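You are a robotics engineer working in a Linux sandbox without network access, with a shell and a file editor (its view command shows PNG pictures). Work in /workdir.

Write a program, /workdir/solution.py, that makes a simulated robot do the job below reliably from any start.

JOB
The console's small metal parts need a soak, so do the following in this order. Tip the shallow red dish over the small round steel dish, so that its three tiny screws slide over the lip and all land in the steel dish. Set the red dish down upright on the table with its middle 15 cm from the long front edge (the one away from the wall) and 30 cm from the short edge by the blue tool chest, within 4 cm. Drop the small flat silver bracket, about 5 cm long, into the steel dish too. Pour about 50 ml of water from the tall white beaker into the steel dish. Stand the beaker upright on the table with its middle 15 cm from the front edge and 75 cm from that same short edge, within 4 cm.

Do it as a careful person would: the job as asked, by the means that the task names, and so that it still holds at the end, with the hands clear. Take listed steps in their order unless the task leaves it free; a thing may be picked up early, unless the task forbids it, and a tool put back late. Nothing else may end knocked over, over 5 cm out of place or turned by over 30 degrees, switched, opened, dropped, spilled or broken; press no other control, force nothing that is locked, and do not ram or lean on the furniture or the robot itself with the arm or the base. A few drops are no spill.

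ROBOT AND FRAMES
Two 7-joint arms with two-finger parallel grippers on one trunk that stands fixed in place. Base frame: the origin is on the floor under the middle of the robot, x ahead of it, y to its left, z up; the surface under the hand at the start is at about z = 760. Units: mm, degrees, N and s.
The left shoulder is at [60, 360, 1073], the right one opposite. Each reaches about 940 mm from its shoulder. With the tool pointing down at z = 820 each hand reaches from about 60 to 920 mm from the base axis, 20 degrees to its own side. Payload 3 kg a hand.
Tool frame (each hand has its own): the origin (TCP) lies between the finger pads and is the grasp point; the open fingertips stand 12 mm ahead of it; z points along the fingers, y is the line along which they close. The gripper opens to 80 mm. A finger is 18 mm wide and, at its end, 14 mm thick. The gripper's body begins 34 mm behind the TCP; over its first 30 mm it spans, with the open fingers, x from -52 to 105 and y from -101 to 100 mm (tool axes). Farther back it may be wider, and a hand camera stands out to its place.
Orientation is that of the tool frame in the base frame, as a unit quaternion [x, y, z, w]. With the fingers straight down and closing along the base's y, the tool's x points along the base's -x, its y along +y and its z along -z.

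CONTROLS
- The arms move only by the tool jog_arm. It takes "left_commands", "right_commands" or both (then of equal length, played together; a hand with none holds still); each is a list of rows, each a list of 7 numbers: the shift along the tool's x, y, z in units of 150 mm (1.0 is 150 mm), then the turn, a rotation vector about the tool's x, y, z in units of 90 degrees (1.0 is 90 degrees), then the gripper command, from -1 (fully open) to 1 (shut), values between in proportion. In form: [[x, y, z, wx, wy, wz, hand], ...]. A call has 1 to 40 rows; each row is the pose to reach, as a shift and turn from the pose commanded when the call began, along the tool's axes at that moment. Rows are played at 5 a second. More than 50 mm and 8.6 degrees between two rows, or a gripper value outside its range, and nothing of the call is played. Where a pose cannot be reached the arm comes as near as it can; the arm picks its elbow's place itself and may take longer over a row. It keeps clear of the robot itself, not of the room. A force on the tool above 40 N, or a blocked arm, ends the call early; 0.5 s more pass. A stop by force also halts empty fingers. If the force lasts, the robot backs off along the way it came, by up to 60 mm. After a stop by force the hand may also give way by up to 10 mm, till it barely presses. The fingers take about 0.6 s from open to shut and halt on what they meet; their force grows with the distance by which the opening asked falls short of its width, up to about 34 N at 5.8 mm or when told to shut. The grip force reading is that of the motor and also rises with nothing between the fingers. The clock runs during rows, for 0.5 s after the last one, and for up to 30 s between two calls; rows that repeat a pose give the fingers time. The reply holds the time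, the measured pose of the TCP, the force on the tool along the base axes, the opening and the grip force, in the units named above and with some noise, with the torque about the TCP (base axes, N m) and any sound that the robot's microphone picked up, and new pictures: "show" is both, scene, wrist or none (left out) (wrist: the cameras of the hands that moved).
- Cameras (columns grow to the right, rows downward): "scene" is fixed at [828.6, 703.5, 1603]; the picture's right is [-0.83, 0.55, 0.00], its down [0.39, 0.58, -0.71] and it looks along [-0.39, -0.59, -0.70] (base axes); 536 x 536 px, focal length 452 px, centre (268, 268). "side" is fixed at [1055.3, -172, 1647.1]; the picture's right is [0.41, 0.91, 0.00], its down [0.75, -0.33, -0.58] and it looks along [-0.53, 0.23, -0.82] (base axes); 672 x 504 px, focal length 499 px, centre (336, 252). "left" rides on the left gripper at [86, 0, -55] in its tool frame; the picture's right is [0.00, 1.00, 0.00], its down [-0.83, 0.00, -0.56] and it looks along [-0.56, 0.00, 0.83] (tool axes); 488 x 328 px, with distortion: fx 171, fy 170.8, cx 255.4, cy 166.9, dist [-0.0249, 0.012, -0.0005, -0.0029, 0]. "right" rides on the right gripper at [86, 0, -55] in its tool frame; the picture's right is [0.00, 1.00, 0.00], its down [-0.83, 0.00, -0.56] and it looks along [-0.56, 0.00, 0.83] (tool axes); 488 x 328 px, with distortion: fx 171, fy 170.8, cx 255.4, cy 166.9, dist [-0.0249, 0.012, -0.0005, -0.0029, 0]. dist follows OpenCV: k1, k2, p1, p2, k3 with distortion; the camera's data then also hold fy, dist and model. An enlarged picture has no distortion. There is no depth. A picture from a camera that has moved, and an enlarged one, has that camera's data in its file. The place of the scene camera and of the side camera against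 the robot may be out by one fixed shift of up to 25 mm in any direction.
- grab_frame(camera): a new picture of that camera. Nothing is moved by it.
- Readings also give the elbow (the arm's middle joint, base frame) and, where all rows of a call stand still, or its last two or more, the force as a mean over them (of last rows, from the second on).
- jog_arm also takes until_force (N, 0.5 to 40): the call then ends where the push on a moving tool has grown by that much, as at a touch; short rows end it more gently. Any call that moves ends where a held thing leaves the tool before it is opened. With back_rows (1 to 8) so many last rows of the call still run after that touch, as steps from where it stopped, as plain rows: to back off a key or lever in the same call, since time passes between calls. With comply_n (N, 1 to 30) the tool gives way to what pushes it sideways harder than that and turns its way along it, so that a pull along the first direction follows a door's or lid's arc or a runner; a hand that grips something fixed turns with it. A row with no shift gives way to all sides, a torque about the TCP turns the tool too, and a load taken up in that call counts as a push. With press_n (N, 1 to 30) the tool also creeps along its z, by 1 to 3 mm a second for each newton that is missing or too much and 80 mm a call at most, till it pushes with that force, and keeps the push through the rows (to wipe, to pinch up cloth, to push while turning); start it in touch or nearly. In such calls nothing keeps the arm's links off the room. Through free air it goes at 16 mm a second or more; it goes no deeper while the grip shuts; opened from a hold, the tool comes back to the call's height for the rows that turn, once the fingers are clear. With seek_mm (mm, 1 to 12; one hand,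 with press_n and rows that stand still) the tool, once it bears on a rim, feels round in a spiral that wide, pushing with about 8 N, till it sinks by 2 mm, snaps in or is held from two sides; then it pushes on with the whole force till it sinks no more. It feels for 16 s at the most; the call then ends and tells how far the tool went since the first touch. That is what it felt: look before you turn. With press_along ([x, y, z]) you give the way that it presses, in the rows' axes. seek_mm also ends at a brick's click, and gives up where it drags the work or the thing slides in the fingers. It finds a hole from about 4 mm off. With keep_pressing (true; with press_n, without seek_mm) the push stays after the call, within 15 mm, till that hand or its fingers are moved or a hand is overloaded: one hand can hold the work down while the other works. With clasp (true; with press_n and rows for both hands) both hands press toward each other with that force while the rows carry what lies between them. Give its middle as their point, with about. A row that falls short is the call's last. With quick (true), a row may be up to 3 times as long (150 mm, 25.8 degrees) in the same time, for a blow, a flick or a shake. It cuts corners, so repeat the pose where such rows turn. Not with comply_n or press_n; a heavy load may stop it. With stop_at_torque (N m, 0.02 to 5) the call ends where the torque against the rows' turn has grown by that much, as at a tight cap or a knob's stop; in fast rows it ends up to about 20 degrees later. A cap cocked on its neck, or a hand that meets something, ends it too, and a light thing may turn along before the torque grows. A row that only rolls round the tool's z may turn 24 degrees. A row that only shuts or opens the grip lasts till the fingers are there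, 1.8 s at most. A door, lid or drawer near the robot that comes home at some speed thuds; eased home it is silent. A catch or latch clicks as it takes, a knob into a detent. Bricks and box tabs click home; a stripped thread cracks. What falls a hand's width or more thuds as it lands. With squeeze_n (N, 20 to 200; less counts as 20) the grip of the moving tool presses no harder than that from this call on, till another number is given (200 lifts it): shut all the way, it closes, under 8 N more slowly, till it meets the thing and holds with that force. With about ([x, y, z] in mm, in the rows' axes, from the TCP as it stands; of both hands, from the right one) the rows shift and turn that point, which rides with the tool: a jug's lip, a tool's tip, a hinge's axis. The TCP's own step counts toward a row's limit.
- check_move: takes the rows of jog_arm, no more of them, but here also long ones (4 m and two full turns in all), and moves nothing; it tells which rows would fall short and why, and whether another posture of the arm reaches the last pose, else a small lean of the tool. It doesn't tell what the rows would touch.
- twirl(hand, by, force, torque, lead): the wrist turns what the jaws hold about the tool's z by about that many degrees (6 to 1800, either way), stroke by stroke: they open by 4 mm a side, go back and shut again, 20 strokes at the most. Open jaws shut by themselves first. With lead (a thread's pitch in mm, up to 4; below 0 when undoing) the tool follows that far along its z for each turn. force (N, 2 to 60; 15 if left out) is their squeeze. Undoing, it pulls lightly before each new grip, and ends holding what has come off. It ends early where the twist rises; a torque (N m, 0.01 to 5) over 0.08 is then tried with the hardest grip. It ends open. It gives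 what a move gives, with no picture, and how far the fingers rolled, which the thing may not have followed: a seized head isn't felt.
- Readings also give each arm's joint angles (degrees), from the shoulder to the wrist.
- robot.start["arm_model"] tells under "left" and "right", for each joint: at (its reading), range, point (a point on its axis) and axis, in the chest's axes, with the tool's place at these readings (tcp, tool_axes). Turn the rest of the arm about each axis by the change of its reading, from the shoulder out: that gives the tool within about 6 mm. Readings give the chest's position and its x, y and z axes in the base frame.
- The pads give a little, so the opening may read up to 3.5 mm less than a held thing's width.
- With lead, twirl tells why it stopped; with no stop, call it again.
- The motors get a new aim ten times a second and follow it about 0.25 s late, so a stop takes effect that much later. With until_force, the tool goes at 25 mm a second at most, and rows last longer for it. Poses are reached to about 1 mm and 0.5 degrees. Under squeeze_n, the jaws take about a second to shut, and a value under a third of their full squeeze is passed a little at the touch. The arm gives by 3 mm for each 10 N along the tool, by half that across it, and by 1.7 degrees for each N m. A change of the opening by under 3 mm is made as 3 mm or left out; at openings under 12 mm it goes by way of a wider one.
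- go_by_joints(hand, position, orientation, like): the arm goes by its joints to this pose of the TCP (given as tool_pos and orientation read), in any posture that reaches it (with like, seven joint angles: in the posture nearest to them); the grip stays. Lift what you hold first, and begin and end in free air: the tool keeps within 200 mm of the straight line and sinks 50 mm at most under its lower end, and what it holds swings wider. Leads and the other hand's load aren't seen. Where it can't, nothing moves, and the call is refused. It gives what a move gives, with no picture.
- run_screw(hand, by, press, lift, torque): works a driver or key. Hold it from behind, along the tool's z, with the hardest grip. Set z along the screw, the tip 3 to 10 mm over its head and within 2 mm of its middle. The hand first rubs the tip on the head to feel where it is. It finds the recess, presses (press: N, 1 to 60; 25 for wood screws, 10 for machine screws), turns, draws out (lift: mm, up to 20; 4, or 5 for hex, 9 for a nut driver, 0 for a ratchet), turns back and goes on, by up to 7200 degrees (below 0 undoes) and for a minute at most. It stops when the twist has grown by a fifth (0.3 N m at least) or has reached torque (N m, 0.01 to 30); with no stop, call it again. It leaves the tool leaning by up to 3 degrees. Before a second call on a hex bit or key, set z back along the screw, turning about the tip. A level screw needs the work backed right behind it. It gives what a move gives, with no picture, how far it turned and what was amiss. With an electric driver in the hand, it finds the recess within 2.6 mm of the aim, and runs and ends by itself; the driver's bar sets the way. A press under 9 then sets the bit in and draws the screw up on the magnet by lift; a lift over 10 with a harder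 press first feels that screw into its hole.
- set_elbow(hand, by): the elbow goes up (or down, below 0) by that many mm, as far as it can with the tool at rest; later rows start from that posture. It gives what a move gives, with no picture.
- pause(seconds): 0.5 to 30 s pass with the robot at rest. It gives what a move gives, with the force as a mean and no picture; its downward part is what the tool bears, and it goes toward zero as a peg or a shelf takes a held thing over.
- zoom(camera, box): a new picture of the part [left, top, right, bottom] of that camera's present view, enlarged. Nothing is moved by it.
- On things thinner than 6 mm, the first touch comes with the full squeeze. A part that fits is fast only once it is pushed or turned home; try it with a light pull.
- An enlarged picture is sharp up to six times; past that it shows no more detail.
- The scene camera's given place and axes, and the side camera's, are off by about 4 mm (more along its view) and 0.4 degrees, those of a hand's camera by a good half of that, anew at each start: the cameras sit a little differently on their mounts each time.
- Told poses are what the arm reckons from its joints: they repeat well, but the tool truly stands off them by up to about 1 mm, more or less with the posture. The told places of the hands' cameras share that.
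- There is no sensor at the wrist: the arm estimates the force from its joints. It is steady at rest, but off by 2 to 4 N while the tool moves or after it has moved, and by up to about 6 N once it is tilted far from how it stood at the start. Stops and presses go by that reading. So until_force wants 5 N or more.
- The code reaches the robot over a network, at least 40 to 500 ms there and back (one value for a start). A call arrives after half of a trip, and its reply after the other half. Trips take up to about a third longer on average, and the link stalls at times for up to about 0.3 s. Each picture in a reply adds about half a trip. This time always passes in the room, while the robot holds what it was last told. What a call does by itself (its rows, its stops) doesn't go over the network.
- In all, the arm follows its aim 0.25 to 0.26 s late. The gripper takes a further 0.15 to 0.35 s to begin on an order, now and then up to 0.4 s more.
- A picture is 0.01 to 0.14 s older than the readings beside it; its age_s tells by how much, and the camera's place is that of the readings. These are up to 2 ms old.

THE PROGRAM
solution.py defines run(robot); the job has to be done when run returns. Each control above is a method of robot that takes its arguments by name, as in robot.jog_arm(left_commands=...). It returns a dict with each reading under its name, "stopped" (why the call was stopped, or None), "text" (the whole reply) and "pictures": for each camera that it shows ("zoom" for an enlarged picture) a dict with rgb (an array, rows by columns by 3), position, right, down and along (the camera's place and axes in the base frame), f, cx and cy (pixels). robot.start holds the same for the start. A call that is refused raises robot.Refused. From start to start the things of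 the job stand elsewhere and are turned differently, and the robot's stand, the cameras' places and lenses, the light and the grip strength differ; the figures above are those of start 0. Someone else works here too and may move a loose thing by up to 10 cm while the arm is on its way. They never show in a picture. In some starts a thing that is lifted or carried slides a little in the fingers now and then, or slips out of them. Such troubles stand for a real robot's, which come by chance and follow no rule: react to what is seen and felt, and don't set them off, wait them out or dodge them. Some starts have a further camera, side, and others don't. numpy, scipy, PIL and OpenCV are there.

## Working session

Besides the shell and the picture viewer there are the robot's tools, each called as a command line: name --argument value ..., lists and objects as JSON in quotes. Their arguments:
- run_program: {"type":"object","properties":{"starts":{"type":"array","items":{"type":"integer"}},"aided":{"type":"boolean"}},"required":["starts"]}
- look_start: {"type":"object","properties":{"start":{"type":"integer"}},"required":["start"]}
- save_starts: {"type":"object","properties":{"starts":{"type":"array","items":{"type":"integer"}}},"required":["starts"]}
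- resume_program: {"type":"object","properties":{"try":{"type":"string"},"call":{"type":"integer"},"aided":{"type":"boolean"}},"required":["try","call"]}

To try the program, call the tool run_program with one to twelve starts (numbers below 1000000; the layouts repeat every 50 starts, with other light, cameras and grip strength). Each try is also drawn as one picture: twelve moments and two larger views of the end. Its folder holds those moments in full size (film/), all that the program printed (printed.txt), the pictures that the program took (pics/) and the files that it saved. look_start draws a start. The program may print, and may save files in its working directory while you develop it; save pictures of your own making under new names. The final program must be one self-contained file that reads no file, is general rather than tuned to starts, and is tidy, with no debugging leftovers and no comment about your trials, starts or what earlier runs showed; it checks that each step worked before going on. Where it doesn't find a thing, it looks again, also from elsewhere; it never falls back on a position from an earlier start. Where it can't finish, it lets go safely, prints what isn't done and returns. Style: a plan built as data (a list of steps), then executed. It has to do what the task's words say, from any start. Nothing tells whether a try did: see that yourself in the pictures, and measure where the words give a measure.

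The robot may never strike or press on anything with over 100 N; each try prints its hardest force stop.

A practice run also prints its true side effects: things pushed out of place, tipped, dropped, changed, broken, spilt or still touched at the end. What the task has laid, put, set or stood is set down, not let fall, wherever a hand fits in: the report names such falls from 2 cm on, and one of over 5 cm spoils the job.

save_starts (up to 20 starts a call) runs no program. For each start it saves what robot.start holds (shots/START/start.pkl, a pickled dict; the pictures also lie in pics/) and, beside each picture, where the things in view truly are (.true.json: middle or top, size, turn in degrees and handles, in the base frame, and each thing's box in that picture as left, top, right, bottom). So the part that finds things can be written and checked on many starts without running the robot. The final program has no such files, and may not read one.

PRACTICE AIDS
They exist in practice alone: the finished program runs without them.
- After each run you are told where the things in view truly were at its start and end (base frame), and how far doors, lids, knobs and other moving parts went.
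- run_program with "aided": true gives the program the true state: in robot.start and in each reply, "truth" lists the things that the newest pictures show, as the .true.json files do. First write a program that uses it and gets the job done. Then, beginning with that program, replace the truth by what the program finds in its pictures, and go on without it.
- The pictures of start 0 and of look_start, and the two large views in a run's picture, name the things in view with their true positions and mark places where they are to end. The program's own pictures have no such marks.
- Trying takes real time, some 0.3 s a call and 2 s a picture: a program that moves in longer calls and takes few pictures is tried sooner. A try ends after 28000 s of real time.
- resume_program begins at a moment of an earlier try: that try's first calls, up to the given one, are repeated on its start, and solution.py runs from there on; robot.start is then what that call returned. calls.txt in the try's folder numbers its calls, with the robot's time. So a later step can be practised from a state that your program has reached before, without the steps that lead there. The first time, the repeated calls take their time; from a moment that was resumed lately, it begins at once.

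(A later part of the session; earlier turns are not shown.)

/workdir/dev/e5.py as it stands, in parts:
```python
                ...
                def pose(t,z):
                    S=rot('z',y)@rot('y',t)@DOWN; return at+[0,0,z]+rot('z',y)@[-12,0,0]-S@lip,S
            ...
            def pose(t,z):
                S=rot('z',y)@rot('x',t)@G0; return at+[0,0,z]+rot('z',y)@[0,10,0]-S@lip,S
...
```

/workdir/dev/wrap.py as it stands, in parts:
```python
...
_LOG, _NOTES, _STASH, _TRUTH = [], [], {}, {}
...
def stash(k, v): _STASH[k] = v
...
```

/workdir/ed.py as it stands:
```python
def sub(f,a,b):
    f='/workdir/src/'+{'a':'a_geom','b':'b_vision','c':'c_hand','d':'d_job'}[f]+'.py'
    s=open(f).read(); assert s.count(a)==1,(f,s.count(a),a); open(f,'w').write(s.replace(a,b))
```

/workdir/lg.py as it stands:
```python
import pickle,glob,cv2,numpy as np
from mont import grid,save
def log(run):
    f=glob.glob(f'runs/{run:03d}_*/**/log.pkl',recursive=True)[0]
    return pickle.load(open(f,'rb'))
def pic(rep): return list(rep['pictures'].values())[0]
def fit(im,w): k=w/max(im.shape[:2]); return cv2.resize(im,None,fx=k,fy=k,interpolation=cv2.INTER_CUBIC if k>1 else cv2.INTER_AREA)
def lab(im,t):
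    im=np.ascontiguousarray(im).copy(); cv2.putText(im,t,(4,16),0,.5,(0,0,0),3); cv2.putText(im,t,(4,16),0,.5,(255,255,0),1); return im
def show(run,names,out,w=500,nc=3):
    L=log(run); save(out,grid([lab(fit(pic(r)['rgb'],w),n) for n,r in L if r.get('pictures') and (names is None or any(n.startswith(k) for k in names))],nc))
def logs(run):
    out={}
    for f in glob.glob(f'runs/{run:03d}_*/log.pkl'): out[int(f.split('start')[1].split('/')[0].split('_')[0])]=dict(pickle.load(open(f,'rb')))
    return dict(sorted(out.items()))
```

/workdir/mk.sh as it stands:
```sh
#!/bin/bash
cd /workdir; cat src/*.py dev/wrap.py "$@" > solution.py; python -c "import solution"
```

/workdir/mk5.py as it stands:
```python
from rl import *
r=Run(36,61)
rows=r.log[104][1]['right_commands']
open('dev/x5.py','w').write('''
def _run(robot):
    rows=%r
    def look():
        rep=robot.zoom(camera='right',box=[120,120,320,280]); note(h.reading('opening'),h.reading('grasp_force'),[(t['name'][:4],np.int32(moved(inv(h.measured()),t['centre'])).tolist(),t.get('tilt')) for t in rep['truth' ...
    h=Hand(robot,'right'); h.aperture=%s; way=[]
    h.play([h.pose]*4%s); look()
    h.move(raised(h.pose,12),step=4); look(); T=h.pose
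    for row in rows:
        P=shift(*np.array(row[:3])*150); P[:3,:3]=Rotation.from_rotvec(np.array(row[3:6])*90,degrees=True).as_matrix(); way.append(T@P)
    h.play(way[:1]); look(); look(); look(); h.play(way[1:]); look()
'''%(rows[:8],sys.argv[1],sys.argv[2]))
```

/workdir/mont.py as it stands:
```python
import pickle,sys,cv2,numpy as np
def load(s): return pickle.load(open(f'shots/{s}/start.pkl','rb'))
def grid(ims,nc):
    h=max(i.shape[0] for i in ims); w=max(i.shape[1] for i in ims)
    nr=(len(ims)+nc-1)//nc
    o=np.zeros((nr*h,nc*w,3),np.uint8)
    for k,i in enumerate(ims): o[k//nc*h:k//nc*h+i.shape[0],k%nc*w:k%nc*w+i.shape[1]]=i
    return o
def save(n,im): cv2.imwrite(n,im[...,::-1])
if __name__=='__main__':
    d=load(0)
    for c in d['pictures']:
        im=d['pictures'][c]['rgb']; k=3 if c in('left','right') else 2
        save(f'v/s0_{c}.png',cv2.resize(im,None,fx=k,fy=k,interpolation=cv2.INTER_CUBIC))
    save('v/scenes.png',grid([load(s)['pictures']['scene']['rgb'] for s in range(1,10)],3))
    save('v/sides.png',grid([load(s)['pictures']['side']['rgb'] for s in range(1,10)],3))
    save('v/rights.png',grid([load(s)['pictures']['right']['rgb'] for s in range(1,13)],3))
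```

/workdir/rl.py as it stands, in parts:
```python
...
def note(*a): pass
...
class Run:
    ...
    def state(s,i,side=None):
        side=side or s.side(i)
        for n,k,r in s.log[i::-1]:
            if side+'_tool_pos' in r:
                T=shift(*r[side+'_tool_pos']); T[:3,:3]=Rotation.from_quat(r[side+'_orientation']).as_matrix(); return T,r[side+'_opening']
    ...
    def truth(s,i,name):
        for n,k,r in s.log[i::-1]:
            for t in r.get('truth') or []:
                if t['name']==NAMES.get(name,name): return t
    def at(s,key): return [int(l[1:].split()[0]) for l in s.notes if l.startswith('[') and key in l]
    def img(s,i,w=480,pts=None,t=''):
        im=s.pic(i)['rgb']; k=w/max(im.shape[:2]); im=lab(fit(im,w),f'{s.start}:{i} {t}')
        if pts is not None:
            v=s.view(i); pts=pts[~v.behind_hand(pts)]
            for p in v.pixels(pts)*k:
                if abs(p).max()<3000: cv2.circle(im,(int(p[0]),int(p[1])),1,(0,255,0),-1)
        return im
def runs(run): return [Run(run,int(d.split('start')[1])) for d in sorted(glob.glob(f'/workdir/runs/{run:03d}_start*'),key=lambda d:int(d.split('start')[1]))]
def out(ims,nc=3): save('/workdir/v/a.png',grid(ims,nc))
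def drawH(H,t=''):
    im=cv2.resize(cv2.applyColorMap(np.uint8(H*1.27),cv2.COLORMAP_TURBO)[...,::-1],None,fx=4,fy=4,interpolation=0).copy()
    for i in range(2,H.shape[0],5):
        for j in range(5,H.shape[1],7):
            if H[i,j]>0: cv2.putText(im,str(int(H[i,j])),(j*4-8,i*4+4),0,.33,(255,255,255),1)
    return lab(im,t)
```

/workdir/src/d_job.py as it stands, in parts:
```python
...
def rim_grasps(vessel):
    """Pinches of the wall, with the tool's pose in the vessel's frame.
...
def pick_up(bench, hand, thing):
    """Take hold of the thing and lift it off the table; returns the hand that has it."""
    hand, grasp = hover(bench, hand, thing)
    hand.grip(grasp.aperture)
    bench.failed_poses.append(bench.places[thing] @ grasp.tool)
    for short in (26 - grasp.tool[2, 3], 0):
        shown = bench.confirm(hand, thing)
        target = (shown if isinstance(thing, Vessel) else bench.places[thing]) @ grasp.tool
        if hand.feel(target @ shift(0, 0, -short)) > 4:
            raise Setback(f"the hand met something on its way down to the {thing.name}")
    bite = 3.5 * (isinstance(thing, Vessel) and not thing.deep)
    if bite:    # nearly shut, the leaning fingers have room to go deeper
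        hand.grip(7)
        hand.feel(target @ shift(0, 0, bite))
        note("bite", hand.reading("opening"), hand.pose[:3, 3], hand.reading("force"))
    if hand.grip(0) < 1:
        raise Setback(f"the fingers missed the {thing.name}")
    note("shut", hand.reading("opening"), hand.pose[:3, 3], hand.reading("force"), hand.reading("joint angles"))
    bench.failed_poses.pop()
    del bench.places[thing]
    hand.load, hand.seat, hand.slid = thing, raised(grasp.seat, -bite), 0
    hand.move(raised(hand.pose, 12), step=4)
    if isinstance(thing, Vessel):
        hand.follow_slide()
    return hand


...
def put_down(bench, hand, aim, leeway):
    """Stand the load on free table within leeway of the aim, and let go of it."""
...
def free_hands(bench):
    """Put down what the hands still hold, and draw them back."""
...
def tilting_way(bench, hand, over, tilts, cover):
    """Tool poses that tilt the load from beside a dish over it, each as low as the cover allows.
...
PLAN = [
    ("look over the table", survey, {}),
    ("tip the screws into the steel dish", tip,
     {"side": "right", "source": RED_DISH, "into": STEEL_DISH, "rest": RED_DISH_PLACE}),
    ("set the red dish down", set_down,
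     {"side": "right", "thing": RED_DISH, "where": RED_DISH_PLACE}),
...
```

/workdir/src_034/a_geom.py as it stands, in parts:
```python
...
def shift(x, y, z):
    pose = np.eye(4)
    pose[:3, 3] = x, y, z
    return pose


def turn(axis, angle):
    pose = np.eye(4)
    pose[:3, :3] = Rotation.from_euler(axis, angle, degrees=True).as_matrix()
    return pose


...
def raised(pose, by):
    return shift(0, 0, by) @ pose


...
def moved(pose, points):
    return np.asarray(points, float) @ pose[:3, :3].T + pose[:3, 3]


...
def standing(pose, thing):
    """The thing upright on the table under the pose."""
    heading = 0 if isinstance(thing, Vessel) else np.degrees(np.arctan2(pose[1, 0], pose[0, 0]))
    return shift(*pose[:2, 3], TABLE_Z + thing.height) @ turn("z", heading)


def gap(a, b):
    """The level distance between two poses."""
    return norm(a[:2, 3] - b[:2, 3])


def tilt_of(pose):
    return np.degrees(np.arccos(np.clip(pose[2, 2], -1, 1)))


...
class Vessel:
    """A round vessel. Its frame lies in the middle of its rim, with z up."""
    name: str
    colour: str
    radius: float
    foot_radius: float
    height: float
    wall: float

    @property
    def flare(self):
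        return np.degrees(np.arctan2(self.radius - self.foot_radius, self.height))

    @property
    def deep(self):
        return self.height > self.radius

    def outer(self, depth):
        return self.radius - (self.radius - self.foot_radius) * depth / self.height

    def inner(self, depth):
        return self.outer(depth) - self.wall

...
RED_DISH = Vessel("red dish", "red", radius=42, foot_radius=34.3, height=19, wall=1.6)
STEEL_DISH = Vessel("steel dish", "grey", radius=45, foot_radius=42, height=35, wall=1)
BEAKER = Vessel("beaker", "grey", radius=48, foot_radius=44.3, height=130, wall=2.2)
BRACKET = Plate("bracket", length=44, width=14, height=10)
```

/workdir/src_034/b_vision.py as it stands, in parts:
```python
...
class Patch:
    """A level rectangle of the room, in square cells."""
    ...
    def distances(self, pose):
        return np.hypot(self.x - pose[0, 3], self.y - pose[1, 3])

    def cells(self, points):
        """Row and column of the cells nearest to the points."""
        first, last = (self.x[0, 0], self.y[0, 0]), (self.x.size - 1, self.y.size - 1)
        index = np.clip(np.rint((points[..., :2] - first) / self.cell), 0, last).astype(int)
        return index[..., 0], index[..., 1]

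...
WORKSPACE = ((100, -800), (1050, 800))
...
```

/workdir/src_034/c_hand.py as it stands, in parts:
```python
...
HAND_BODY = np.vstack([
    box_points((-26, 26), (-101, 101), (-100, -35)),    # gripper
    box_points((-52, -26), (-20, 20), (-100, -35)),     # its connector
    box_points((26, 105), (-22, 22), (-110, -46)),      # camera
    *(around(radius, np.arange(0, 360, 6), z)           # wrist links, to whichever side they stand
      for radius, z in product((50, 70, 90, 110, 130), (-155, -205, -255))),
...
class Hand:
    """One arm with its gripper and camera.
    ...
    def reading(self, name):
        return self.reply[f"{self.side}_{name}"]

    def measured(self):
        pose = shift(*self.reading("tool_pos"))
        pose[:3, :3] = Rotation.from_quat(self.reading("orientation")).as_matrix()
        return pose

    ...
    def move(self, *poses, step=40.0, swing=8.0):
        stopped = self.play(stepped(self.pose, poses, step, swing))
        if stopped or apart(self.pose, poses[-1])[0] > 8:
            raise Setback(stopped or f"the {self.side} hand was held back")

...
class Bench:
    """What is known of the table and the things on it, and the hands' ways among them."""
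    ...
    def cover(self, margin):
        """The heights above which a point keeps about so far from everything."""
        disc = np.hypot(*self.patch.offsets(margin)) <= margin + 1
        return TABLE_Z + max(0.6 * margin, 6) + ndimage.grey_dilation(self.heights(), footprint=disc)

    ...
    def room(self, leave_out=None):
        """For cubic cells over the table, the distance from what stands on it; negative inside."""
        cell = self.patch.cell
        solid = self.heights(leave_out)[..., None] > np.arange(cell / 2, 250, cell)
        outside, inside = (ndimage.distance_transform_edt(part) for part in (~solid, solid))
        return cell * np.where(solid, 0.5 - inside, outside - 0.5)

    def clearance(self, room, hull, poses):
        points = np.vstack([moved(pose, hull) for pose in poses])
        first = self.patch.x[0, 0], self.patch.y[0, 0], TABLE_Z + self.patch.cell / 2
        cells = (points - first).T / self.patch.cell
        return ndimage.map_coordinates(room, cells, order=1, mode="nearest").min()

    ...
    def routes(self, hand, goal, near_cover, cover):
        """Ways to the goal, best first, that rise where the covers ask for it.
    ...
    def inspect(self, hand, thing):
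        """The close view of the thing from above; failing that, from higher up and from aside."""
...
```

resume_program --try "036_start61" --call 99 --aided true

```text
start 61: the program ran to its end; ended at 146 s after 10 calls; force stops 0; side effects: none; picture: runs/038_start61/film.png
truly, at the start (base frame, mm): screw dish middle [740.0, -90.0, 770.0], turned -90.0 degrees; steel rinse dish middle [386.0, -33.0, 778.0], turned 169.0 degrees; work table middle [780.0, 350.0, 383.0], turned -90.0 degrees; drive bracket middle [619.0, 50.0, 765.0], turned 59.0 degrees; water beaker middle [453.0, 351.0, 825.0], turned -109.0 degrees; alcohol bottle cap middle [574.0, 272.0, 924.0], turned -89.0 degrees; flux bottle nozzle cap middle [580.0, 334.0, 857.0], turned -90.0 degrees; isopropyl alcohol bottle middle [574.0, 272.0, 844.0], turned -89.0 degrees; flux bottle middle [580.0, 334.0, 803.0], turned -90.0 degrees; soldering station power key middle [690.0, -172.0, 846.0], slid to -0.0 (shut 0.0, open 2.0); console front cover middle [630.0, 251.0, 785.0], turned -90.0 degrees; temperature dial middle [732.0, -224.0, 853.0], turned to -120.0 degrees (shut -120.0, open 120.0); yellow jumper wire middle [768.0, 377.0, 835.0]; red jumper wire middle [772.0, 366.0, 829.0]; cooling fan rotor middle [725.0, 213.0, 813.0], turned to -0.0 degrees (shut 0.0, open 360.0); black jumper wire middle [774.0, 373.0, 830.0]
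truly, at the end (base frame, mm): screw dish middle [653.0, -41.0, 789.0], turned -85.0 degrees; steel rinse dish middle [386.0, -33.0, 778.0], turned 169.0 degrees; case screw middle [671.0, -44.0, 786.0], turned -86.0 degrees; case screw middle [646.0, -60.0, 786.0], turned -88.0 degrees; case screw middle [643.0, -35.0, 786.0], turned -85.0 degrees; work table middle [780.0, 350.0, 383.0], turned -90.0 degrees; drive bracket middle [619.0, 50.0, 765.0], turned 59.0 degrees; water beaker middle [453.0, 351.0, 825.0], turned -109.0 degrees; practice board middle [655.0, -45.0, 770.0], turned -90.0 degrees; soldering station power key middle [690.0, -172.0, 846.0], slid to -0.0 (shut 0.0, open 2.0); cooling fan rotor middle [725.0, 213.0, 813.0], turned to -0.0 degrees (shut 0.0, open 360.0); console front cover middle [630.0, 251.0, 785.0], turned -90.0 degrees; soldering iron lead middle [580.0, -206.0, 769.0]; dusting brush middle [868.0, 41.0, 769.0], turned -81.0 degrees; keycap puller middle [841.0, 57.0, 780.0], turned -81.0 degrees; isopropyl alcohol bottle middle [574.0, 272.0, 844.0], turned -89.0 degrees
truly, parts that move: soldering station power key slides from 0 (shut) to 2 (open) mm: -0 at the start, -0 to -0 on the way, -0 at the end; temperature dial turns from -120 (shut) to 120 (open) degrees: -120 at the start, -120 to -120 on the way, -120 at the end; cooling fan rotor turns from 0 (shut) to 360 (open) degrees: -0 at the start, -0 to -0 on the way, -0 at the end; brass wool slides from 0 (shut) to 12 (open) mm: -0 at the start, -0 to -0 on the way, -0 at the end; resistor box lid turns from 0 (shut) to 105 (open) degrees: -0 at the start, -0 to -0 on the way, -0 at the end
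```

```bash
cd /workdir && cat runs/038*/notes.txt | cut -c1-200; python mk5.py 0 ",squeeze_n=20"; ./mk.sh dev/x5.py
```

```text
[0 139s] STOP stopped in row 1 (right hand): the force on the tool changed by as much as was asked; the commanded pose now l
[2 140s] 3.60 42.00 [('scre', [0, -33, 21], 2), ('case', [-15, -36, 25], 30), ('case', [13, -40, 26], 30), ('case', [6, -19, 18], 30)]
[4 142s] 3.40 42.00 [('scre', [0, -33, 21], 4), ('case', [-15, -36, 25], 31), ('case', [13, -40, 28], 31), ('case', [6, -19, 18], 31)]
[6 143s] 7.30 0.50 [('scre', [-1, -33, 28], 5), ('case', [-16, -39, 35], 32), ('case', [13, -45, 37], 32), ('case', [5, -20, 26], 31)]
[7 143s] 7.30 0.50 [('scre', [-1, -33, 28], 5), ('case', [-16, -39, 35], 32), ('case', [13, -45, 37], 32), ('case', [5, -20, 26], 31)]
[8 143s] 7.30 0.50 [('scre', [-1, -33, 28], 5), ('case', [-16, -39, 35], 32), ('case', [13, -45, 37], 32), ('case', [5, -20, 26], 31)]
[9 146s] STOP stopped in row 7 (right hand): the held thing left the tool; the commanded pose is now the measured one
[10 146s] 0.00 33.20 [('scre', [-37, -65, 48], 0), ('case', [-54, -71, 54], 30), ('case', [-25, -79, 56], 30), ('case', [-29, -56, 49], 30)]
```

resume_program --try "036_start61" --call 99 --aided true

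```text
start 61: the program ran to its end; ended at 146 s after 10 calls; force stops 0; side effects: screw dish is still touched; picture: runs/039_start61/film.png
truly, at the start (base frame, mm): screw dish middle [740.0, -90.0, 770.0], turned -90.0 degrees; steel rinse dish middle [386.0, -33.0, 778.0], turned 169.0 degrees; work table middle [780.0, 350.0, 383.0], turned -90.0 degrees; drive bracket middle [619.0, 50.0, 765.0], turned 59.0 degrees; water beaker middle [453.0, 351.0, 825.0], turned -109.0 degrees; alcohol bottle cap middle [574.0, 272.0, 924.0], turned -89.0 degrees; flux bottle nozzle cap middle [580.0, 334.0, 857.0], turned -90.0 degrees; isopropyl alcohol bottle middle [574.0, 272.0, 844.0], turned -89.0 degrees; flux bottle middle [580.0, 334.0, 803.0], turned -90.0 degrees; soldering station power key middle [690.0, -172.0, 846.0], slid to -0.0 (shut 0.0, open 2.0); console front cover middle [630.0, 251.0, 785.0], turned -90.0 degrees; temperature dial middle [732.0, -224.0, 853.0], turned to -120.0 degrees (shut -120.0, open 120.0); yellow jumper wire middle [768.0, 377.0, 835.0]; red jumper wire middle [772.0, 366.0, 829.0]; cooling fan rotor middle [725.0, 213.0, 813.0], turned to -0.0 degrees (shut 0.0, open 360.0); black jumper wire middle [774.0, 373.0, 830.0]
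truly, at the end (base frame, mm): screw dish middle [593.0, -6.0, 800.0], turned -88.0 degrees; steel rinse dish middle [386.0, -33.0, 778.0], turned 169.0 degrees; case screw middle [609.0, -5.0, 796.0], turned -91.0 degrees; case screw middle [582.0, -19.0, 797.0], turned -88.0 degrees; case screw middle [582.0, 6.0, 798.0], turned -88.0 degrees; work table middle [780.0, 350.0, 383.0], turned -90.0 degrees; drive bracket middle [619.0, 50.0, 765.0], turned 59.0 degrees; water beaker middle [453.0, 351.0, 825.0], turned -109.0 degrees; practice board middle [655.0, -45.0, 770.0], turned -90.0 degrees; console front cover middle [630.0, 251.0, 785.0], turned -90.0 degrees; cooling fan rotor middle [725.0, 213.0, 813.0], turned to -0.0 degrees (shut 0.0, open 360.0); soldering station power key middle [690.0, -172.0, 846.0], slid to -0.0 (shut 0.0, open 2.0); soldering iron lead middle [580.0, -206.0, 769.0]; isopropyl alcohol bottle middle [574.0, 272.0, 844.0], turned -89.0 degrees; dusting brush middle [868.0, 41.0, 769.0], turned -81.0 degrees; keycap puller middle [841.0, 57.0, 780.0], turned -81.0 degrees
truly, parts that move: soldering station power key slides from 0 (shut) to 2 (open) mm: -0 at the start, -0 to -0 on the way, -0 at the end; temperature dial turns from -120 (shut) to 120 (open) degrees: -120 at the start, -120 to -120 on the way, -120 at the end; cooling fan rotor turns from 0 (shut) to 360 (open) degrees: -0 at the start, -0 to -0 on the way, -0 at the end
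```

```bash
cd /workdir && cat runs/039*/notes.txt | cut -c1-200
```

```text
[0 139s] STOP stopped in row 1 (right hand): the force on the tool changed by as much as was asked; the commanded pose now l
[2 140s] 3.90 21.20 [('scre', [0, -33, 20], 1), ('case', [-15, -36, 24], 30), ('case', [13, -40, 26], 30), ('case', [6, -18, 18], 30)]
[4 142s] 3.80 20.70 [('scre', [0, -33, 21], 4), ('case', [-15, -36, 25], 31), ('case', [13, -40, 28], 31), ('case', [6, -19, 18], 31)]
[6 143s] 3.80 21.20 [('scre', [0, -33, 21], 4), ('case', [-14, -36, 25], 31), ('case', [13, -39, 27], 31), ('case', [7, -18, 18], 31)]
[7 143s] 3.80 21.20 [('scre', [0, -33, 20], 4), ('case', [-14, -35, 25], 31), ('case', [13, -39, 27], 31), ('case', [6, -18, 18], 31)]
[8 143s] 3.80 21.20 [('scre', [0, -33, 20], 4), ('case', [-14, -35, 25], 31), ('case', [13, -39, 27], 31), ('case', [7, -18, 18], 31)]
[10 146s] 3.00 17.50 [('scre', [0, -32, 21], 4), ('case', [-14, -33, 26], 32), ('case', [14, -40, 27], 32), ('case', [7, -17, 18], 32)]
```

```bash
cd /workdir && cat > dev/x6.py <<'E'
_SQ=[200]
_play=Hand.play
Hand.play=lambda s,rows,**o:_play(s,rows,squeeze_n=_SQ[0],**o)
def _scr():
    tr=next(r['truth'] for n,k,r in _LOG[::-1] if n=='zoom')
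    d=next(t for t in tr if t['name']=='screw dish'); T=shift(*d['centre'])@turn('z',d['yaw'])
    return np.array([p for p in (moved(inv(T),t['centre']) for t in tr if t['name']=='case screw') if norm(p[:2])<36]).reshape(-1,3)
def _cycles(bench):
    h=bench.hands['right']; goals=[bench.table@shift(130,330,0),bench.table@shift(130,130,0)]
    bench.inspect(h,RED_DISH)
    for c in range(24):
        a=_scr(); _SQ[0]=(20,200)[c%2]; what=''; o1=o2=0
        if not len(a): break
        try:
            pick_up(bench,h,RED_DISH); o1=h.reading('opening')
            g=max(goals,key=lambda g:gap(g,h.pose)); d=(g-h.pose@h.seat)[:2,3]
            h.move(shift(*d*.15,28)@h.pose,shift(*d*.8,28)@h.pose,step=24)
            o2=h.reading('opening')
            put_down(bench,h,g,16)
        except Setback as e:
            what=str(e)[-60:]; free_hands(bench)
        bench.failed_poses=[]
        bench.inspect(h,RED_DISH); b=_scr()
        note('CYC',_SQ[0],len(a),len(b),'%.0f'%max([norm(a-p,axis=1).min() for p in b]+[0]),o1,o2,h.slid,what)
PLAN[1:7]=[('cycles',_cycles,{})]
ATTEMPTS=1
E
./mk.sh dev/x6.py
```

```text
(no output)
```

run_program --starts '[61,64,218,59]' --aided true

```text
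start 61: the program ran to its end; ended at 633 s after 463 calls; force stops 0; side effects: solder station was pushed out of place; picture: runs/040_start61/film.png
truly, at the start (base frame, mm): screw dish middle [740.0, -90.0, 770.0], turned -90.0 degrees; steel rinse dish middle [386.0, -33.0, 778.0], turned 169.0 degrees; work table middle [780.0, 350.0, 383.0], turned -90.0 degrees; drive bracket middle [619.0, 50.0, 765.0], turned 59.0 degrees; water beaker middle [453.0, 351.0, 825.0], turned -109.0 degrees; alcohol bottle cap middle [574.0, 272.0, 924.0], turned -89.0 degrees; flux bottle nozzle cap middle [580.0, 334.0, 857.0], turned -90.0 degrees; isopropyl alcohol bottle middle [574.0, 272.0, 844.0], turned -89.0 degrees; flux bottle middle [580.0, 334.0, 803.0], turned -90.0 degrees; soldering station power key middle [690.0, -172.0, 846.0], slid to -0.0 (shut 0.0, open 2.0); console front cover middle [630.0, 251.0, 785.0], turned -90.0 degrees; temperature dial middle [732.0, -224.0, 853.0], turned to -120.0 degrees (shut -120.0, open 120.0); yellow jumper wire middle [768.0, 377.0, 835.0]; red jumper wire middle [772.0, 366.0, 829.0]; cooling fan rotor middle [725.0, 213.0, 813.0], turned to -0.0 degrees (shut 0.0, open 360.0); black jumper wire middle [774.0, 373.0, 830.0]
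truly, at the end (base frame, mm): screw dish middle [392.0, -392.0, 770.0], turned -91.0 degrees; steel rinse dish middle [386.0, -33.0, 778.0], turned 169.0 degrees; case screw middle [454.0, -375.0, 762.0], turned 101.0 degrees; work table middle [780.0, 350.0, 383.0], turned -90.0 degrees; drive bracket middle [619.0, 50.0, 765.0], turned 59.0 degrees; water beaker middle [453.0, 351.0, 825.0], turned -109.0 degrees; alcohol bottle cap middle [574.0, 272.0, 924.0], turned -89.0 degrees; flux bottle nozzle cap middle [580.0, 334.0, 857.0], turned -90.0 degrees; flux bottle middle [580.0, 334.0, 803.0], turned -90.0 degrees; isopropyl alcohol bottle middle [574.0, 272.0, 844.0], turned -89.0 degrees; brass wool middle [679.0, -439.0, 782.0], slid to -0.0 (shut 0.0, open 12.0); soldering station power key middle [664.0, -250.0, 846.0], slid to -0.0 (shut 0.0, open 2.0); soldering iron lead middle [573.0, -295.0, 770.0]; brass wool tip cleaner middle [679.0, -439.0, 774.0], turned -98.0 degrees; soldering iron middle [723.0, -358.0, 800.0], turned 16.0 degrees; resistor box lid middle [719.0, 435.0, 791.0], turned to -0.0 degrees (shut 0.0, open 105.0)
truly, parts that move: soldering station power key slides from 0 (shut) to 2 (open) mm: -0 at the start, -0 to -0 on the way, -0 at the end; temperature dial turns from -120 (shut) to 120 (open) degrees: -120 at the start, -120 to -120 on the way, -120 at the end; cooling fan rotor turns from 0 (shut) to 360 (open) degrees: -0 at the start, -0 to -0 on the way, -0 at the end; brass wool slides from 0 (shut) to 12 (open) mm: -0 at the start, -0 to -0 on the way, -0 at the end; resistor box lid turns from 0 (shut) to 105 (open) degrees: -0 at the start, -0 to -0 on the way, -0 at the end

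start 64: the program ran to its end; ended at 997 s after 700 calls; force stops 0; side effects: solder station was pushed out of place; picture: runs/040_start64/film.png
truly, at the start (base frame, mm): screw dish middle [740.0, -140.0, 770.0], turned -90.0 degrees; steel rinse dish middle [523.0, -26.0, 778.0], turned -121.0 degrees; work table middle [780.0, 300.0, 383.0], turned -90.0 degrees; drive bracket middle [531.0, 80.0, 765.0], turned 139.0 degrees; water beaker middle [391.0, 465.0, 825.0], turned -119.0 degrees; alcohol bottle cap middle [574.0, 222.0, 924.0], turned -89.0 degrees; flux bottle nozzle cap middle [580.0, 284.0, 857.0], turned -90.0 degrees; isopropyl alcohol bottle middle [574.0, 222.0, 844.0], turned -89.0 degrees; flux bottle middle [580.0, 284.0, 803.0], turned -90.0 degrees; yellow jumper wire middle [768.0, 327.0, 835.0]; soldering station power key middle [690.0, -222.0, 846.0], slid to -0.0 (shut 0.0, open 2.0); red jumper wire middle [772.0, 316.0, 829.0]; black jumper wire middle [774.0, 323.0, 830.0]; green jumper wire middle [766.0, 313.0, 822.0]; brown jumper wire middle [778.0, 327.0, 828.0]; blue jumper wire middle [779.0, 320.0, 825.0]
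truly, at the end (base frame, mm): screw dish middle [397.0, -237.0, 770.0], turned -79.0 degrees; steel rinse dish middle [523.0, -26.0, 778.0], turned -121.0 degrees; case screw middle [415.0, -231.0, 766.0], turned -152.0 degrees; case screw middle [419.0, -223.0, 766.0], turned -152.0 degrees; case screw middle [413.0, -222.0, 766.0], turned 81.0 degrees; work table middle [780.0, 300.0, 383.0], turned -90.0 degrees; drive bracket middle [531.0, 80.0, 765.0], turned 139.0 degrees; water beaker middle [391.0, 465.0, 825.0], turned -119.0 degrees; alcohol bottle cap middle [574.0, 222.0, 924.0], turned -89.0 degrees; flux bottle nozzle cap middle [580.0, 284.0, 857.0], turned -90.0 degrees; soldering station power key middle [666.0, -288.0, 846.0], slid to -0.0 (shut 0.0, open 2.0); flux bottle middle [580.0, 284.0, 803.0], turned -90.0 degrees; soldering iron lead middle [572.0, -330.0, 770.0]; brass wool middle [675.0, -476.0, 782.0], slid to -0.0 (shut 0.0, open 12.0); isopropyl alcohol bottle middle [574.0, 222.0, 844.0], turned -89.0 degrees; soldering iron middle [719.0, -399.0, 800.0], turned 13.0 degrees
truly, parts that move: soldering station power key slides from 0 (shut) to 2 (open) mm: -0 at the start, -0 to -0 on the way, -0 at the end; brass wool slides from 0 (shut) to 12 (open) mm: -0 at the start, -0 to -0 on the way, -0 at the end; cooling fan rotor turns from 0 (shut) to 360 (open) degrees: -0 at the start, -0 to -0 on the way, -0 at the end; resistor box lid turns from 0 (shut) to 105 (open) degrees: -0 at the start, -0 to -0 on the way, -0 at the end; temperature dial turns from -120 (shut) to 120 (open) degrees: -120 at the start, -120 to -120 on the way, -120 at the end; fume extractor key slides from 0 (shut) to 2 (open) mm: -0 at the start,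 -0 to -0 on the way, -0 at the end

start 218: the program ran to its end; ended at 785 s after 597 calls; force stops 0; side effects: solder station was pushed out of place; picture: runs/040_start218/film.png
truly, at the start (base frame, mm): screw dish middle [740.0, -140.0, 770.0], turned -90.0 degrees; steel rinse dish middle [451.0, -37.0, 778.0], turned -74.0 degrees; work table middle [780.0, 300.0, 383.0], turned -90.0 degrees; drive bracket middle [566.0, -25.0, 765.0], turned 67.0 degrees; water beaker middle [381.0, 196.0, 825.0], turned 45.0 degrees; alcohol bottle cap middle [574.0, 222.0, 924.0], turned -89.0 degrees; flux bottle nozzle cap middle [580.0, 284.0, 857.0], turned -90.0 degrees; isopropyl alcohol bottle middle [574.0, 222.0, 844.0], turned -89.0 degrees; flux bottle middle [580.0, 284.0, 803.0], turned -90.0 degrees; console front cover middle [630.0, 201.0, 785.0], turned -90.0 degrees; cooling fan rotor middle [725.0, 163.0, 813.0], turned to -0.0 degrees (shut 0.0, open 360.0); yellow jumper wire middle [768.0, 327.0, 835.0]; red jumper wire middle [772.0, 316.0, 829.0]; green jumper wire middle [766.0, 313.0, 822.0]; soldering station power key middle [690.0, -222.0, 846.0], slid to -0.0 (shut 0.0, open 2.0); black jumper wire middle [774.0, 323.0, 830.0]
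truly, at the end (base frame, mm): screw dish middle [399.0, -436.0, 773.0], turned -82.0 degrees; steel rinse dish middle [451.0, -37.0, 778.0], turned -74.0 degrees; work table middle [780.0, 300.0, 383.0], turned -90.0 degrees; drive bracket middle [566.0, -25.0, 765.0], turned 67.0 degrees; water beaker middle [381.0, 196.0, 825.0], turned 45.0 degrees; alcohol bottle cap middle [574.0, 222.0, 924.0], turned -89.0 degrees; flux bottle nozzle cap middle [580.0, 284.0, 857.0], turned -90.0 degrees; soldering station power key middle [665.0, -302.0, 846.0], slid to -0.0 (shut 0.0, open 2.0); soldering iron lead middle [573.0, -348.0, 770.0]; flux bottle middle [580.0, 284.0, 803.0], turned -90.0 degrees; isopropyl alcohol bottle middle [574.0, 222.0, 844.0], turned -89.0 degrees; temperature dial middle [725.0, -332.0, 853.0], turned to -120.0 degrees (shut -120.0, open 120.0); brass wool middle [680.0, -491.0, 782.0], slid to -0.0 (shut 0.0, open 12.0); soldering iron middle [723.0, -409.0, 800.0], turned 17.0 degrees; brass wool tip cleaner middle [680.0, -491.0, 774.0], turned -96.0 degrees; resistor bundle middle [657.0, 393.0, 765.0], turned -88.0 degrees
truly, parts that move: cooling fan rotor turns from 0 (shut) to 360 (open) degrees: -0 at the start, -0 to -0 on the way, -0 at the end; soldering station power key slides from 0 (shut) to 2 (open) mm: -0 at the start, -0 to -0 on the way, -0 at the end; brass wool slides from 0 (shut) to 12 (open) mm: -0 at the start, -0 to -0 on the way, -0 at the end; resistor box lid turns from 0 (shut) to 105 (open) degrees: -0 at the start, -0 to -0 on the way, -0 at the end; temperature dial turns from -120 (shut) to 120 (open) degrees: -120 at the start, -120 to -120 on the way, -120 at the end; fume extractor key slides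 from 0 (shut) to 2 (open) mm: -0 at the start, -0 to -0 on the way, -0 at the end

start 59: the program ran to its end; ended at 1066 s after 712 calls; force stops 0; side effects: solder station was pushed out of place; picture: runs/040_start59/film.png
truly, at the start (base frame, mm): screw dish middle [740.0, -190.0, 770.0], turned -90.0 degrees; steel rinse dish middle [387.0, -135.0, 778.0], turned -6.0 degrees; work table middle [780.0, 250.0, 383.0], turned -90.0 degrees; drive bracket middle [577.0, -21.0, 765.0], turned -160.0 degrees; water beaker middle [323.0, 273.0, 825.0], turned 168.0 degrees; alcohol bottle cap middle [574.0, 172.0, 924.0], turned -89.0 degrees; flux bottle nozzle cap middle [580.0, 234.0, 857.0], turned -90.0 degrees; isopropyl alcohol bottle middle [574.0, 172.0, 844.0], turned -89.0 degrees; flux bottle middle [580.0, 234.0, 803.0], turned -90.0 degrees; console front cover middle [630.0, 151.0, 785.0], turned -90.0 degrees; cooling fan rotor middle [725.0, 113.0, 813.0], turned to -0.0 degrees (shut 0.0, open 360.0); yellow jumper wire middle [768.0, 277.0, 835.0]; red jumper wire middle [772.0, 266.0, 829.0]; black jumper wire middle [774.0, 273.0, 830.0]; green jumper wire middle [766.0, 263.0, 822.0]; brown jumper wire middle [778.0, 277.0, 828.0]
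truly, at the end (base frame, mm): screw dish middle [399.0, -290.0, 770.0], turned 176.0 degrees; steel rinse dish middle [387.0, -135.0, 778.0], turned -6.0 degrees; case screw middle [393.0, -308.0, 766.0], turned 89.0 degrees; case screw middle [400.0, -307.0, 766.0], turned -115.0 degrees; case screw middle [409.0, -293.0, 766.0], turned 149.0 degrees; work table middle [780.0, 250.0, 383.0], turned -90.0 degrees; drive bracket middle [577.0, -21.0, 765.0], turned -160.0 degrees; water beaker middle [323.0, 273.0, 825.0], turned 168.0 degrees; soldering station power key middle [664.0, -354.0, 846.0], slid to -0.0 (shut 0.0, open 2.0); alcohol bottle cap middle [574.0, 172.0, 924.0], turned -89.0 degrees; soldering iron lead middle [573.0, -401.0, 770.0]; flux bottle nozzle cap middle [580.0, 234.0, 857.0], turned -90.0 degrees; temperature dial middle [725.0, -381.0, 853.0], turned to -120.0 degrees (shut -120.0, open 120.0); soldering iron middle [723.0, -460.0, 800.0], turned 17.0 degrees; brass wool middle [680.0, -543.0, 782.0], slid to -0.0 (shut 0.0, open 12.0); soldering station middle [703.0, -365.0, 802.0], turned -63.0 degrees
truly, parts that move: cooling fan rotor turns from 0 (shut) to 360 (open) degrees: -0 at the start, -0 to -0 on the way, -0 at the end; temperature dial turns from -120 (shut) to 120 (open) degrees: -120 at the start, -120 to -120 on the way, -120 at the end; soldering station power key slides from 0 (shut) to 2 (open) mm: -0 at the start, -0 to -0 on the way, -0 at the end; brass wool slides from 0 (shut) to 12 (open) mm: -0 at the start, -0 to -0 on the way, -0 at the end; resistor box lid turns from 0 (shut) to 105 (open) degrees: -0 at the start, -0 to -0 on the way, -0 at the end; fume extractor key slides from 0 (shut) to 2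 (open) mm: -0 at the start, -0 to -0 on the way, -0 at the end
```

```bash
cd /workdir && for d in runs/040*; do echo $d $(grep -c CYC $d/notes.txt); grep -h "CYC" $d/notes.txt | awk '$7>2 || $5!=$6 || $10>0 || NF>10' | cut -c1-110; grep -h "SETBACK\|Error" $d/notes.txt; done
```

```text
runs/040_start218 20
[113 151s] CYC 20 3 3 18 4.60 4.60 9.00 
[168 240s] CYC 20 3 3 10 3.00 0 0 the red dish left the fingers
[193 271s] CYC 200 3 3 3 4.20 4.20 0 
[218 304s] CYC 20 3 3 3 4.60 4.60 0 
[269 368s] CYC 20 3 3 3 4.20 3.40 7.00 
[294 399s] CYC 200 3 3 4 3.80 3.40 0 
[319 431s] CYC 20 3 3 3 3.00 3.00 0 
[344 462s] CYC 200 3 3 4 2.70 2.70 0 
[594 778s] CYC 200 3 0 0 3.80 3.40 4.50 
runs/040_start59 24
[109 160s] CYC 20 3 3 16 4.00 3.20 10.50 
[142 221s] CYC 200 3 3 3 4.50 4.50 0 
[167 258s] CYC 20 3 3 3 3.00 3.00 0 
[195 301s] CYC 200 3 3 2 3.20 2.50 14.50 
[325 503s] CYC 20 3 3 31 4.20 0 0 the red dish left the fingers
[350 537s] CYC 200 3 3 3 3.50 3.50 0 
[375 571s] CYC 20 3 3 3 3.00 3.00 0 
[400 604s] CYC 200 3 3 4 4.50 4.00 0 
[555 838s] CYC 200 3 3 2 4.80 0 10.50 the red dish left the fingers
[684 1024s] CYC 20 3 3 3 4.00 3.20 0 
[709 1058s] CYC 200 3 3 3 3.00 3.00 0 
runs/040_start61 15
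[109 160s] CYC 20 3 3 5 3.80 3.80 0 
[159 226s] CYC 20 3 1 21 4.30 3.40 6.50 
[284 392s] CYC 200 1 1 4 3.80 3.80 0 
[334 458s] CYC 200 1 1 3 2.90 2.50 5.00 
[384 525s] CYC 200 1 1 1 3.40 3.40 9.00 
[409 558s] CYC 20 1 1 3 3.80 3.80 0 
[434 592s] CYC 200 1 1 3 4.00 4.00 0 
[459 624s] CYC 20 1 0 0 4.50 4.30 4.50 
runs/040_start64 24
[116 163s] CYC 20 3 3 17 4.40 0 0 the red dish left the fingers
[189 267s] CYC 200 3 3 13 2.70 0 0 the red dish left the fingers
[214 302s] CYC 20 3 3 3 3.10 3.10 0 
[322 471s] CYC 20 3 3 1 3.70 2.70 9.00 
[347 505s] CYC 200 3 3 4 2.70 2.70 0 
[372 540s] CYC 20 3 3 4 3.10 3.10 0 
[422 609s] CYC 20 3 3 3 3.40 3.10 0 
[472 677s] CYC 20 3 3 1 3.10 2.70 8.00 
[497 711s] CYC 200 3 3 3 2.70 2.70 0 
[672 954s] CYC 20 3 3 3 3.10 3.10 0 
```

```bash
cd /workdir && cat > t22.py <<'E'
from rl import *
class R: pass
for r in runs(36)+runs(27)[:9]+runs(25)[:6]:
    rb=R(); rb.start=r.log[0][2]; b=Bench(rb); b.relief=r.stash['relief']; h=b.hands['right']
    i=r.at('shut')[0]; c=r.truth(i,'work table')['centre']; b.table=shift(c[0]-520,c[1]-870,760)
    for th in (STEEL_DISH,BEAKER,BRACKET):
        t=r.truth(i,th); b.places[th]=standing(shift(*t['centre'])@turn('z',t['yaw']),th)
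    h.reply=r.log[i][2]; T=h.measured(); k=r.truth(i,RED_DISH)['centre']
    h.load=RED_DISH; h.seat=min((raised(g.seat,-3.5) for g in rim_grasps(RED_DISH)),key=lambda s:norm(moved(T@s,(0,0,-9.5))-k))
    hd=int([l for l in r.notes if 'heading' in l][0].split()[-1])
    o=f'{r.start}:'
    for cr in (None,8,14,20):
        D=T@h.seat; piv=shift(-34,0,-19)
        h.pose=raised(D@piv@turn('y',0 if cr is None else -cr-tilt_of(D))@inv(piv)@inv(h.seat),12)
        cl=b.clearance(b.room(),HAND_BODY,[h.pose])
        goal=tilting_way(b,h,b.places[STEEL_DISH]@turn('z',hd),[-(cr or 0)],b.cover(10))[0]
        rt=b.routes(h,goal,b.cover(0),b.cover(15))[0]
        z=[moved(p@h.seat,(0,0,-19))[2]-760 for p in rt]
        o+=f' | cl{cl:3.0f} max{max(z):3.0f} mean{np.mean(z):3.0f}'
    print(o)
E
python t22.py
```

```text
61: | cl 17 max 39 mean 21 | cl 21 max 46 mean 34 | cl 15 max 48 mean 40 | cl  2 max 63 mean 53
62: | cl 17 max 45 mean 33 | cl 23 max 51 mean 39 | cl 20 max 76 mean 52 | cl 10 max100 mean 70
64: | cl 15 max 46 mean 41 | cl 28 max 56 mean 48 | cl 20 max 68 mean 55 | cl  9 max 92 mean 70
65: | cl 15 max 70 mean 38 | cl 14 max 72 mean 42 | cl  3 max 67 mean 50 | cl-12 max 78 mean 62
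218: | cl 14 max131 mean 68 | cl 23 max151 mean 75 | cl 23 max166 mean 88 | cl 14 max181 mean109
223: | cl 17 max 45 mean 37 | cl 15 max 65 mean 51 | cl 10 max 88 mean 66 | cl -3 max 90 mean 72
278: | cl 14 max 63 mean 41 | cl 13 max 72 mean 51 | cl -2 max 68 mean 59 | cl-16 max 90 mean 79
280: | cl 13 max 44 mean 26 | cl 21 max 42 mean 31 | cl 15 max 57 mean 44 | cl 10 max 58 mean 52
50: | cl 12 max 46 mean 35 | cl 18 max 53 mean 45 | cl 14 max 68 mean 53 | cl  9 max 83 mean 67
51: | cl 17 max125 mean 71 | cl 24 max148 mean 87 | cl 20 max163 mean102 | cl 10 max178 mean117
52: | cl 16 max142 mean 73 | cl 30 max149 mean 80 | cl 20 max163 mean 93 | cl 11 max178 mean111
53: | cl 15 max 44 mean 31 | cl  7 max 52 mean 42 | cl-10 max 57 mean 49 | cl-22 max 73 mean 61
54: | cl 17 max 44 mean 27 | cl 24 max 54 mean 33 | cl 19 max 52 mean 44 | cl  8 max 58 mean 52
55: | cl 17 max 63 mean 40 | cl 14 max 60 mean 48 | cl -5 max 85 mean 63 | cl-21 max100 mean 81
57: | cl 13 max 44 mean 34 | cl 18 max 60 mean 42 | cl 14 max 85 mean 56 | cl  0 max 83 mean 65
58: | cl 12 max 31 mean 23 | cl 12 max 47 mean 36 | cl  3 max 50 mean 41 | cl -0 max 58 mean 52Traceback (most recent call last):
  File "/workdir/t22.py", line 4, in <module>
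    rb=R(); rb.start=r.log[0][2]; b=Bench(rb); b.relief=r.stash['relief']; h=b.hands['right']
                                                        ~~~~~~~^^^^^^^^^^
KeyError: 'relief'
```

```bash
cd /workdir && for d in runs/02[5-7]_* runs/03[3-6]_*; do l=$(grep -h "route" $d/notes.txt | head -1 | sed 's/.*route//'); [ -n "$l" ] && python -c "
l=$l
if max(l)>50: print('$d'[5:],l)"; done; python - <<'E'
from rl import *
ims=[]
for n,s in ((36,218),(27,51),(27,52),(36,65)):
    r=Run(n,s); i=r.at('heading')[0]; T,_=r.state(i-1,'right'); loc=moved(inv(T),r.truth(i-2,RED_DISH)['centre'])
    H=r.stash['relief'].copy(); P=Patch(*WORKSPACE,5.)
    for th in (STEEL_DISH,BEAKER): H[P.distances(shift(*r.truth(i,th)['centre']))<th.radius]=th.height
    im=drawH(H,str(s))
    for k,row in enumerate(r.log[i][1]['right_commands']):
        Q=shift(*np.array(row[:3])*150); Q[:3,:3]=Rotation.from_rotvec(np.array(row[3:6])*90,degrees=True).as_matrix()
        def px(p): a,b=P.cells(moved(T@Q,[p])); return int(b[0]*4),int(a[0]*4)
        cv2.circle(im,px(loc),3,(255,0,0),-1)
        if k%3==0: cv2.line(im,px((0,-101,-35)),px((0,101,-35)),(255,255,255),1); cv2.circle(im,px((0,0,-205)),4,(255,255,0),-1)
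    a,b=P.cells(np.array([r.truth(i,STEEL_DISH)['centre']])); b=int(b[0])*4
    ims.append(lab(im[:,max(b-200,0):b+300].copy(),str(s)))
out(ims,4)
E
```

```text
025_start32 [11, 16, 59, 59, 59, 24, 24, 24, 12, 1, 1, 2, 31, 33, 34, 34, 34, 34, 33, 33, 32, 29, 16, 0]
027_start86 [10, 14, 84, 84, 84, 65, 63, 63, 63, 32, 64, 84, 84, 84, 84, 28, 9, 0]
033_start59 [60, 60, 24, 24, 24, 24, 23, 23, 17, 7, 0, 0, 18, 31, 31, 31, 31, 9, 0, 0]
036_start65 [15, 15, 59, 59, 59, 22, 22, 22, 17, 0, 0, 19, 31, 31, 31, 31, 31, 22, 0, 0]
```

View /workdir/v/a.png

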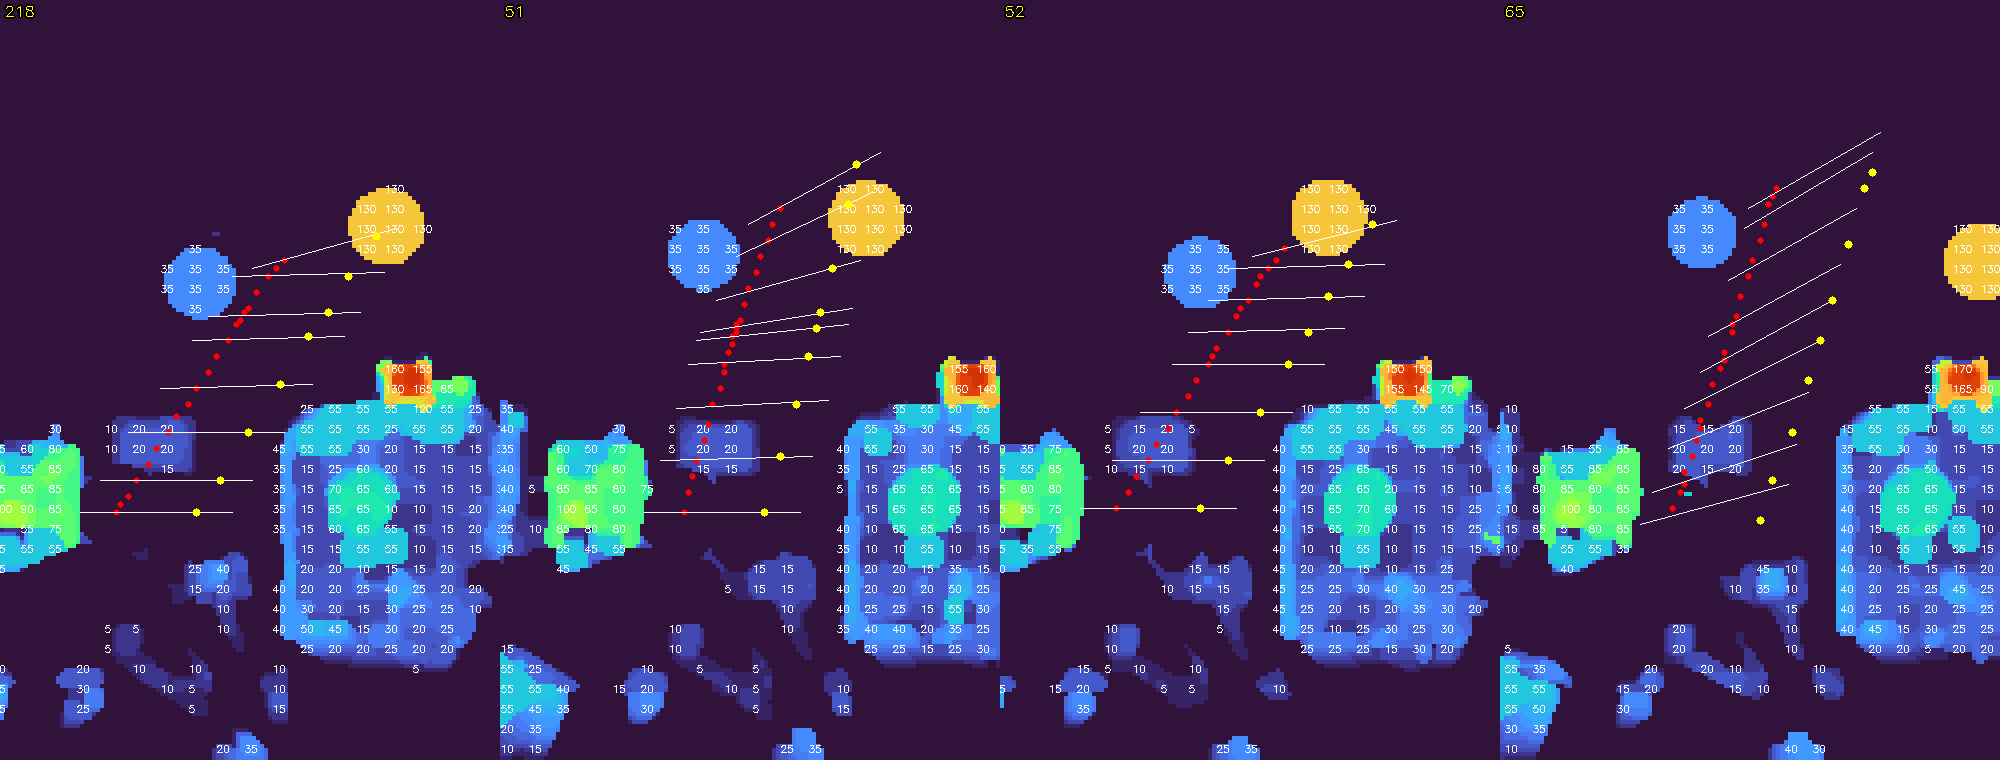

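```bash
cd /workdir && cat > dev/x6.py <<'E'
def _scr():
    tr=next(r['truth'] for n,k,r in _LOG[::-1] if n=='zoom')
    d=next(t for t in tr if t['name']=='screw dish'); T=shift(*d['centre'])@turn('z',d['yaw'])
    return np.array([p for p in (moved(inv(T),t['centre']) for t in tr if t['name']=='case screw') if norm(p[:2])<36]).reshape(-1,3)
def _cycles(bench):
    h=bench.hands['right']; goals=[bench.table@shift(130,330,0),bench.table@shift(130,130,0)]
    bench.inspect(h,RED_DISH)
    for c in range(60):
        a=_scr(); what=''; o1=o2=0
        if not len(a): break
        try:
            pick_up(bench,h,RED_DISH); o1=h.reading('opening')
            g=max(goals,key=lambda g:gap(g,h.pose)); d=(g-h.pose@h.seat)[:2,3]
            if h.pose[0,3]<bench.table[0,3]+220: h.move(shift(*d*.15,28)@h.pose,shift(*d*.8,28)@h.pose,step=24)
            o2=h.reading('opening')
            put_down(bench,h,g,16)
        except Setback as e:
            what=str(e)[-60:]; free_hands(bench)
        bench.failed_poses=[]
        bench.inspect(h,RED_DISH); b=_scr()
        note('CYC',c,len(a),len(b),'%.0f'%max([norm(a-p,axis=1).min() for p in b]+[0]),o1,o2,h.slid,what)
        for n,k,r in _LOG[100:-40]: r.pop('pictures',0)
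PLAN[1:7]=[('cycles',_cycles,{})]
ATTEMPTS=1
E
python - <<'E'
from ed import *
sub('d','''    hand.move(raised(hand.pose, 12), step=4)
''','''    lifted = raised(hand.pose, 12)
    if bite:
        heel = hand.seat @ shift(-thing.foot_radius, 0, -thing.height)
        lifted = lifted @ heel @ turn("y", thing.carrying_tilt - tilt_of(lifted @ heel)) @ inv(heel)
    hand.move(lifted, step=4, swing=3)
''')
sub('a','''    def outer(self, depth):''','''    @property
    def carrying_tilt(self):
        """A shallow vessel is carried with its lip raised, lest a jolt throw things over it."""
        return 0 if self.deep else -8

    def outer(self, depth):''')
E
./mk.sh dev/x6.py
```

```text
(no output)
```

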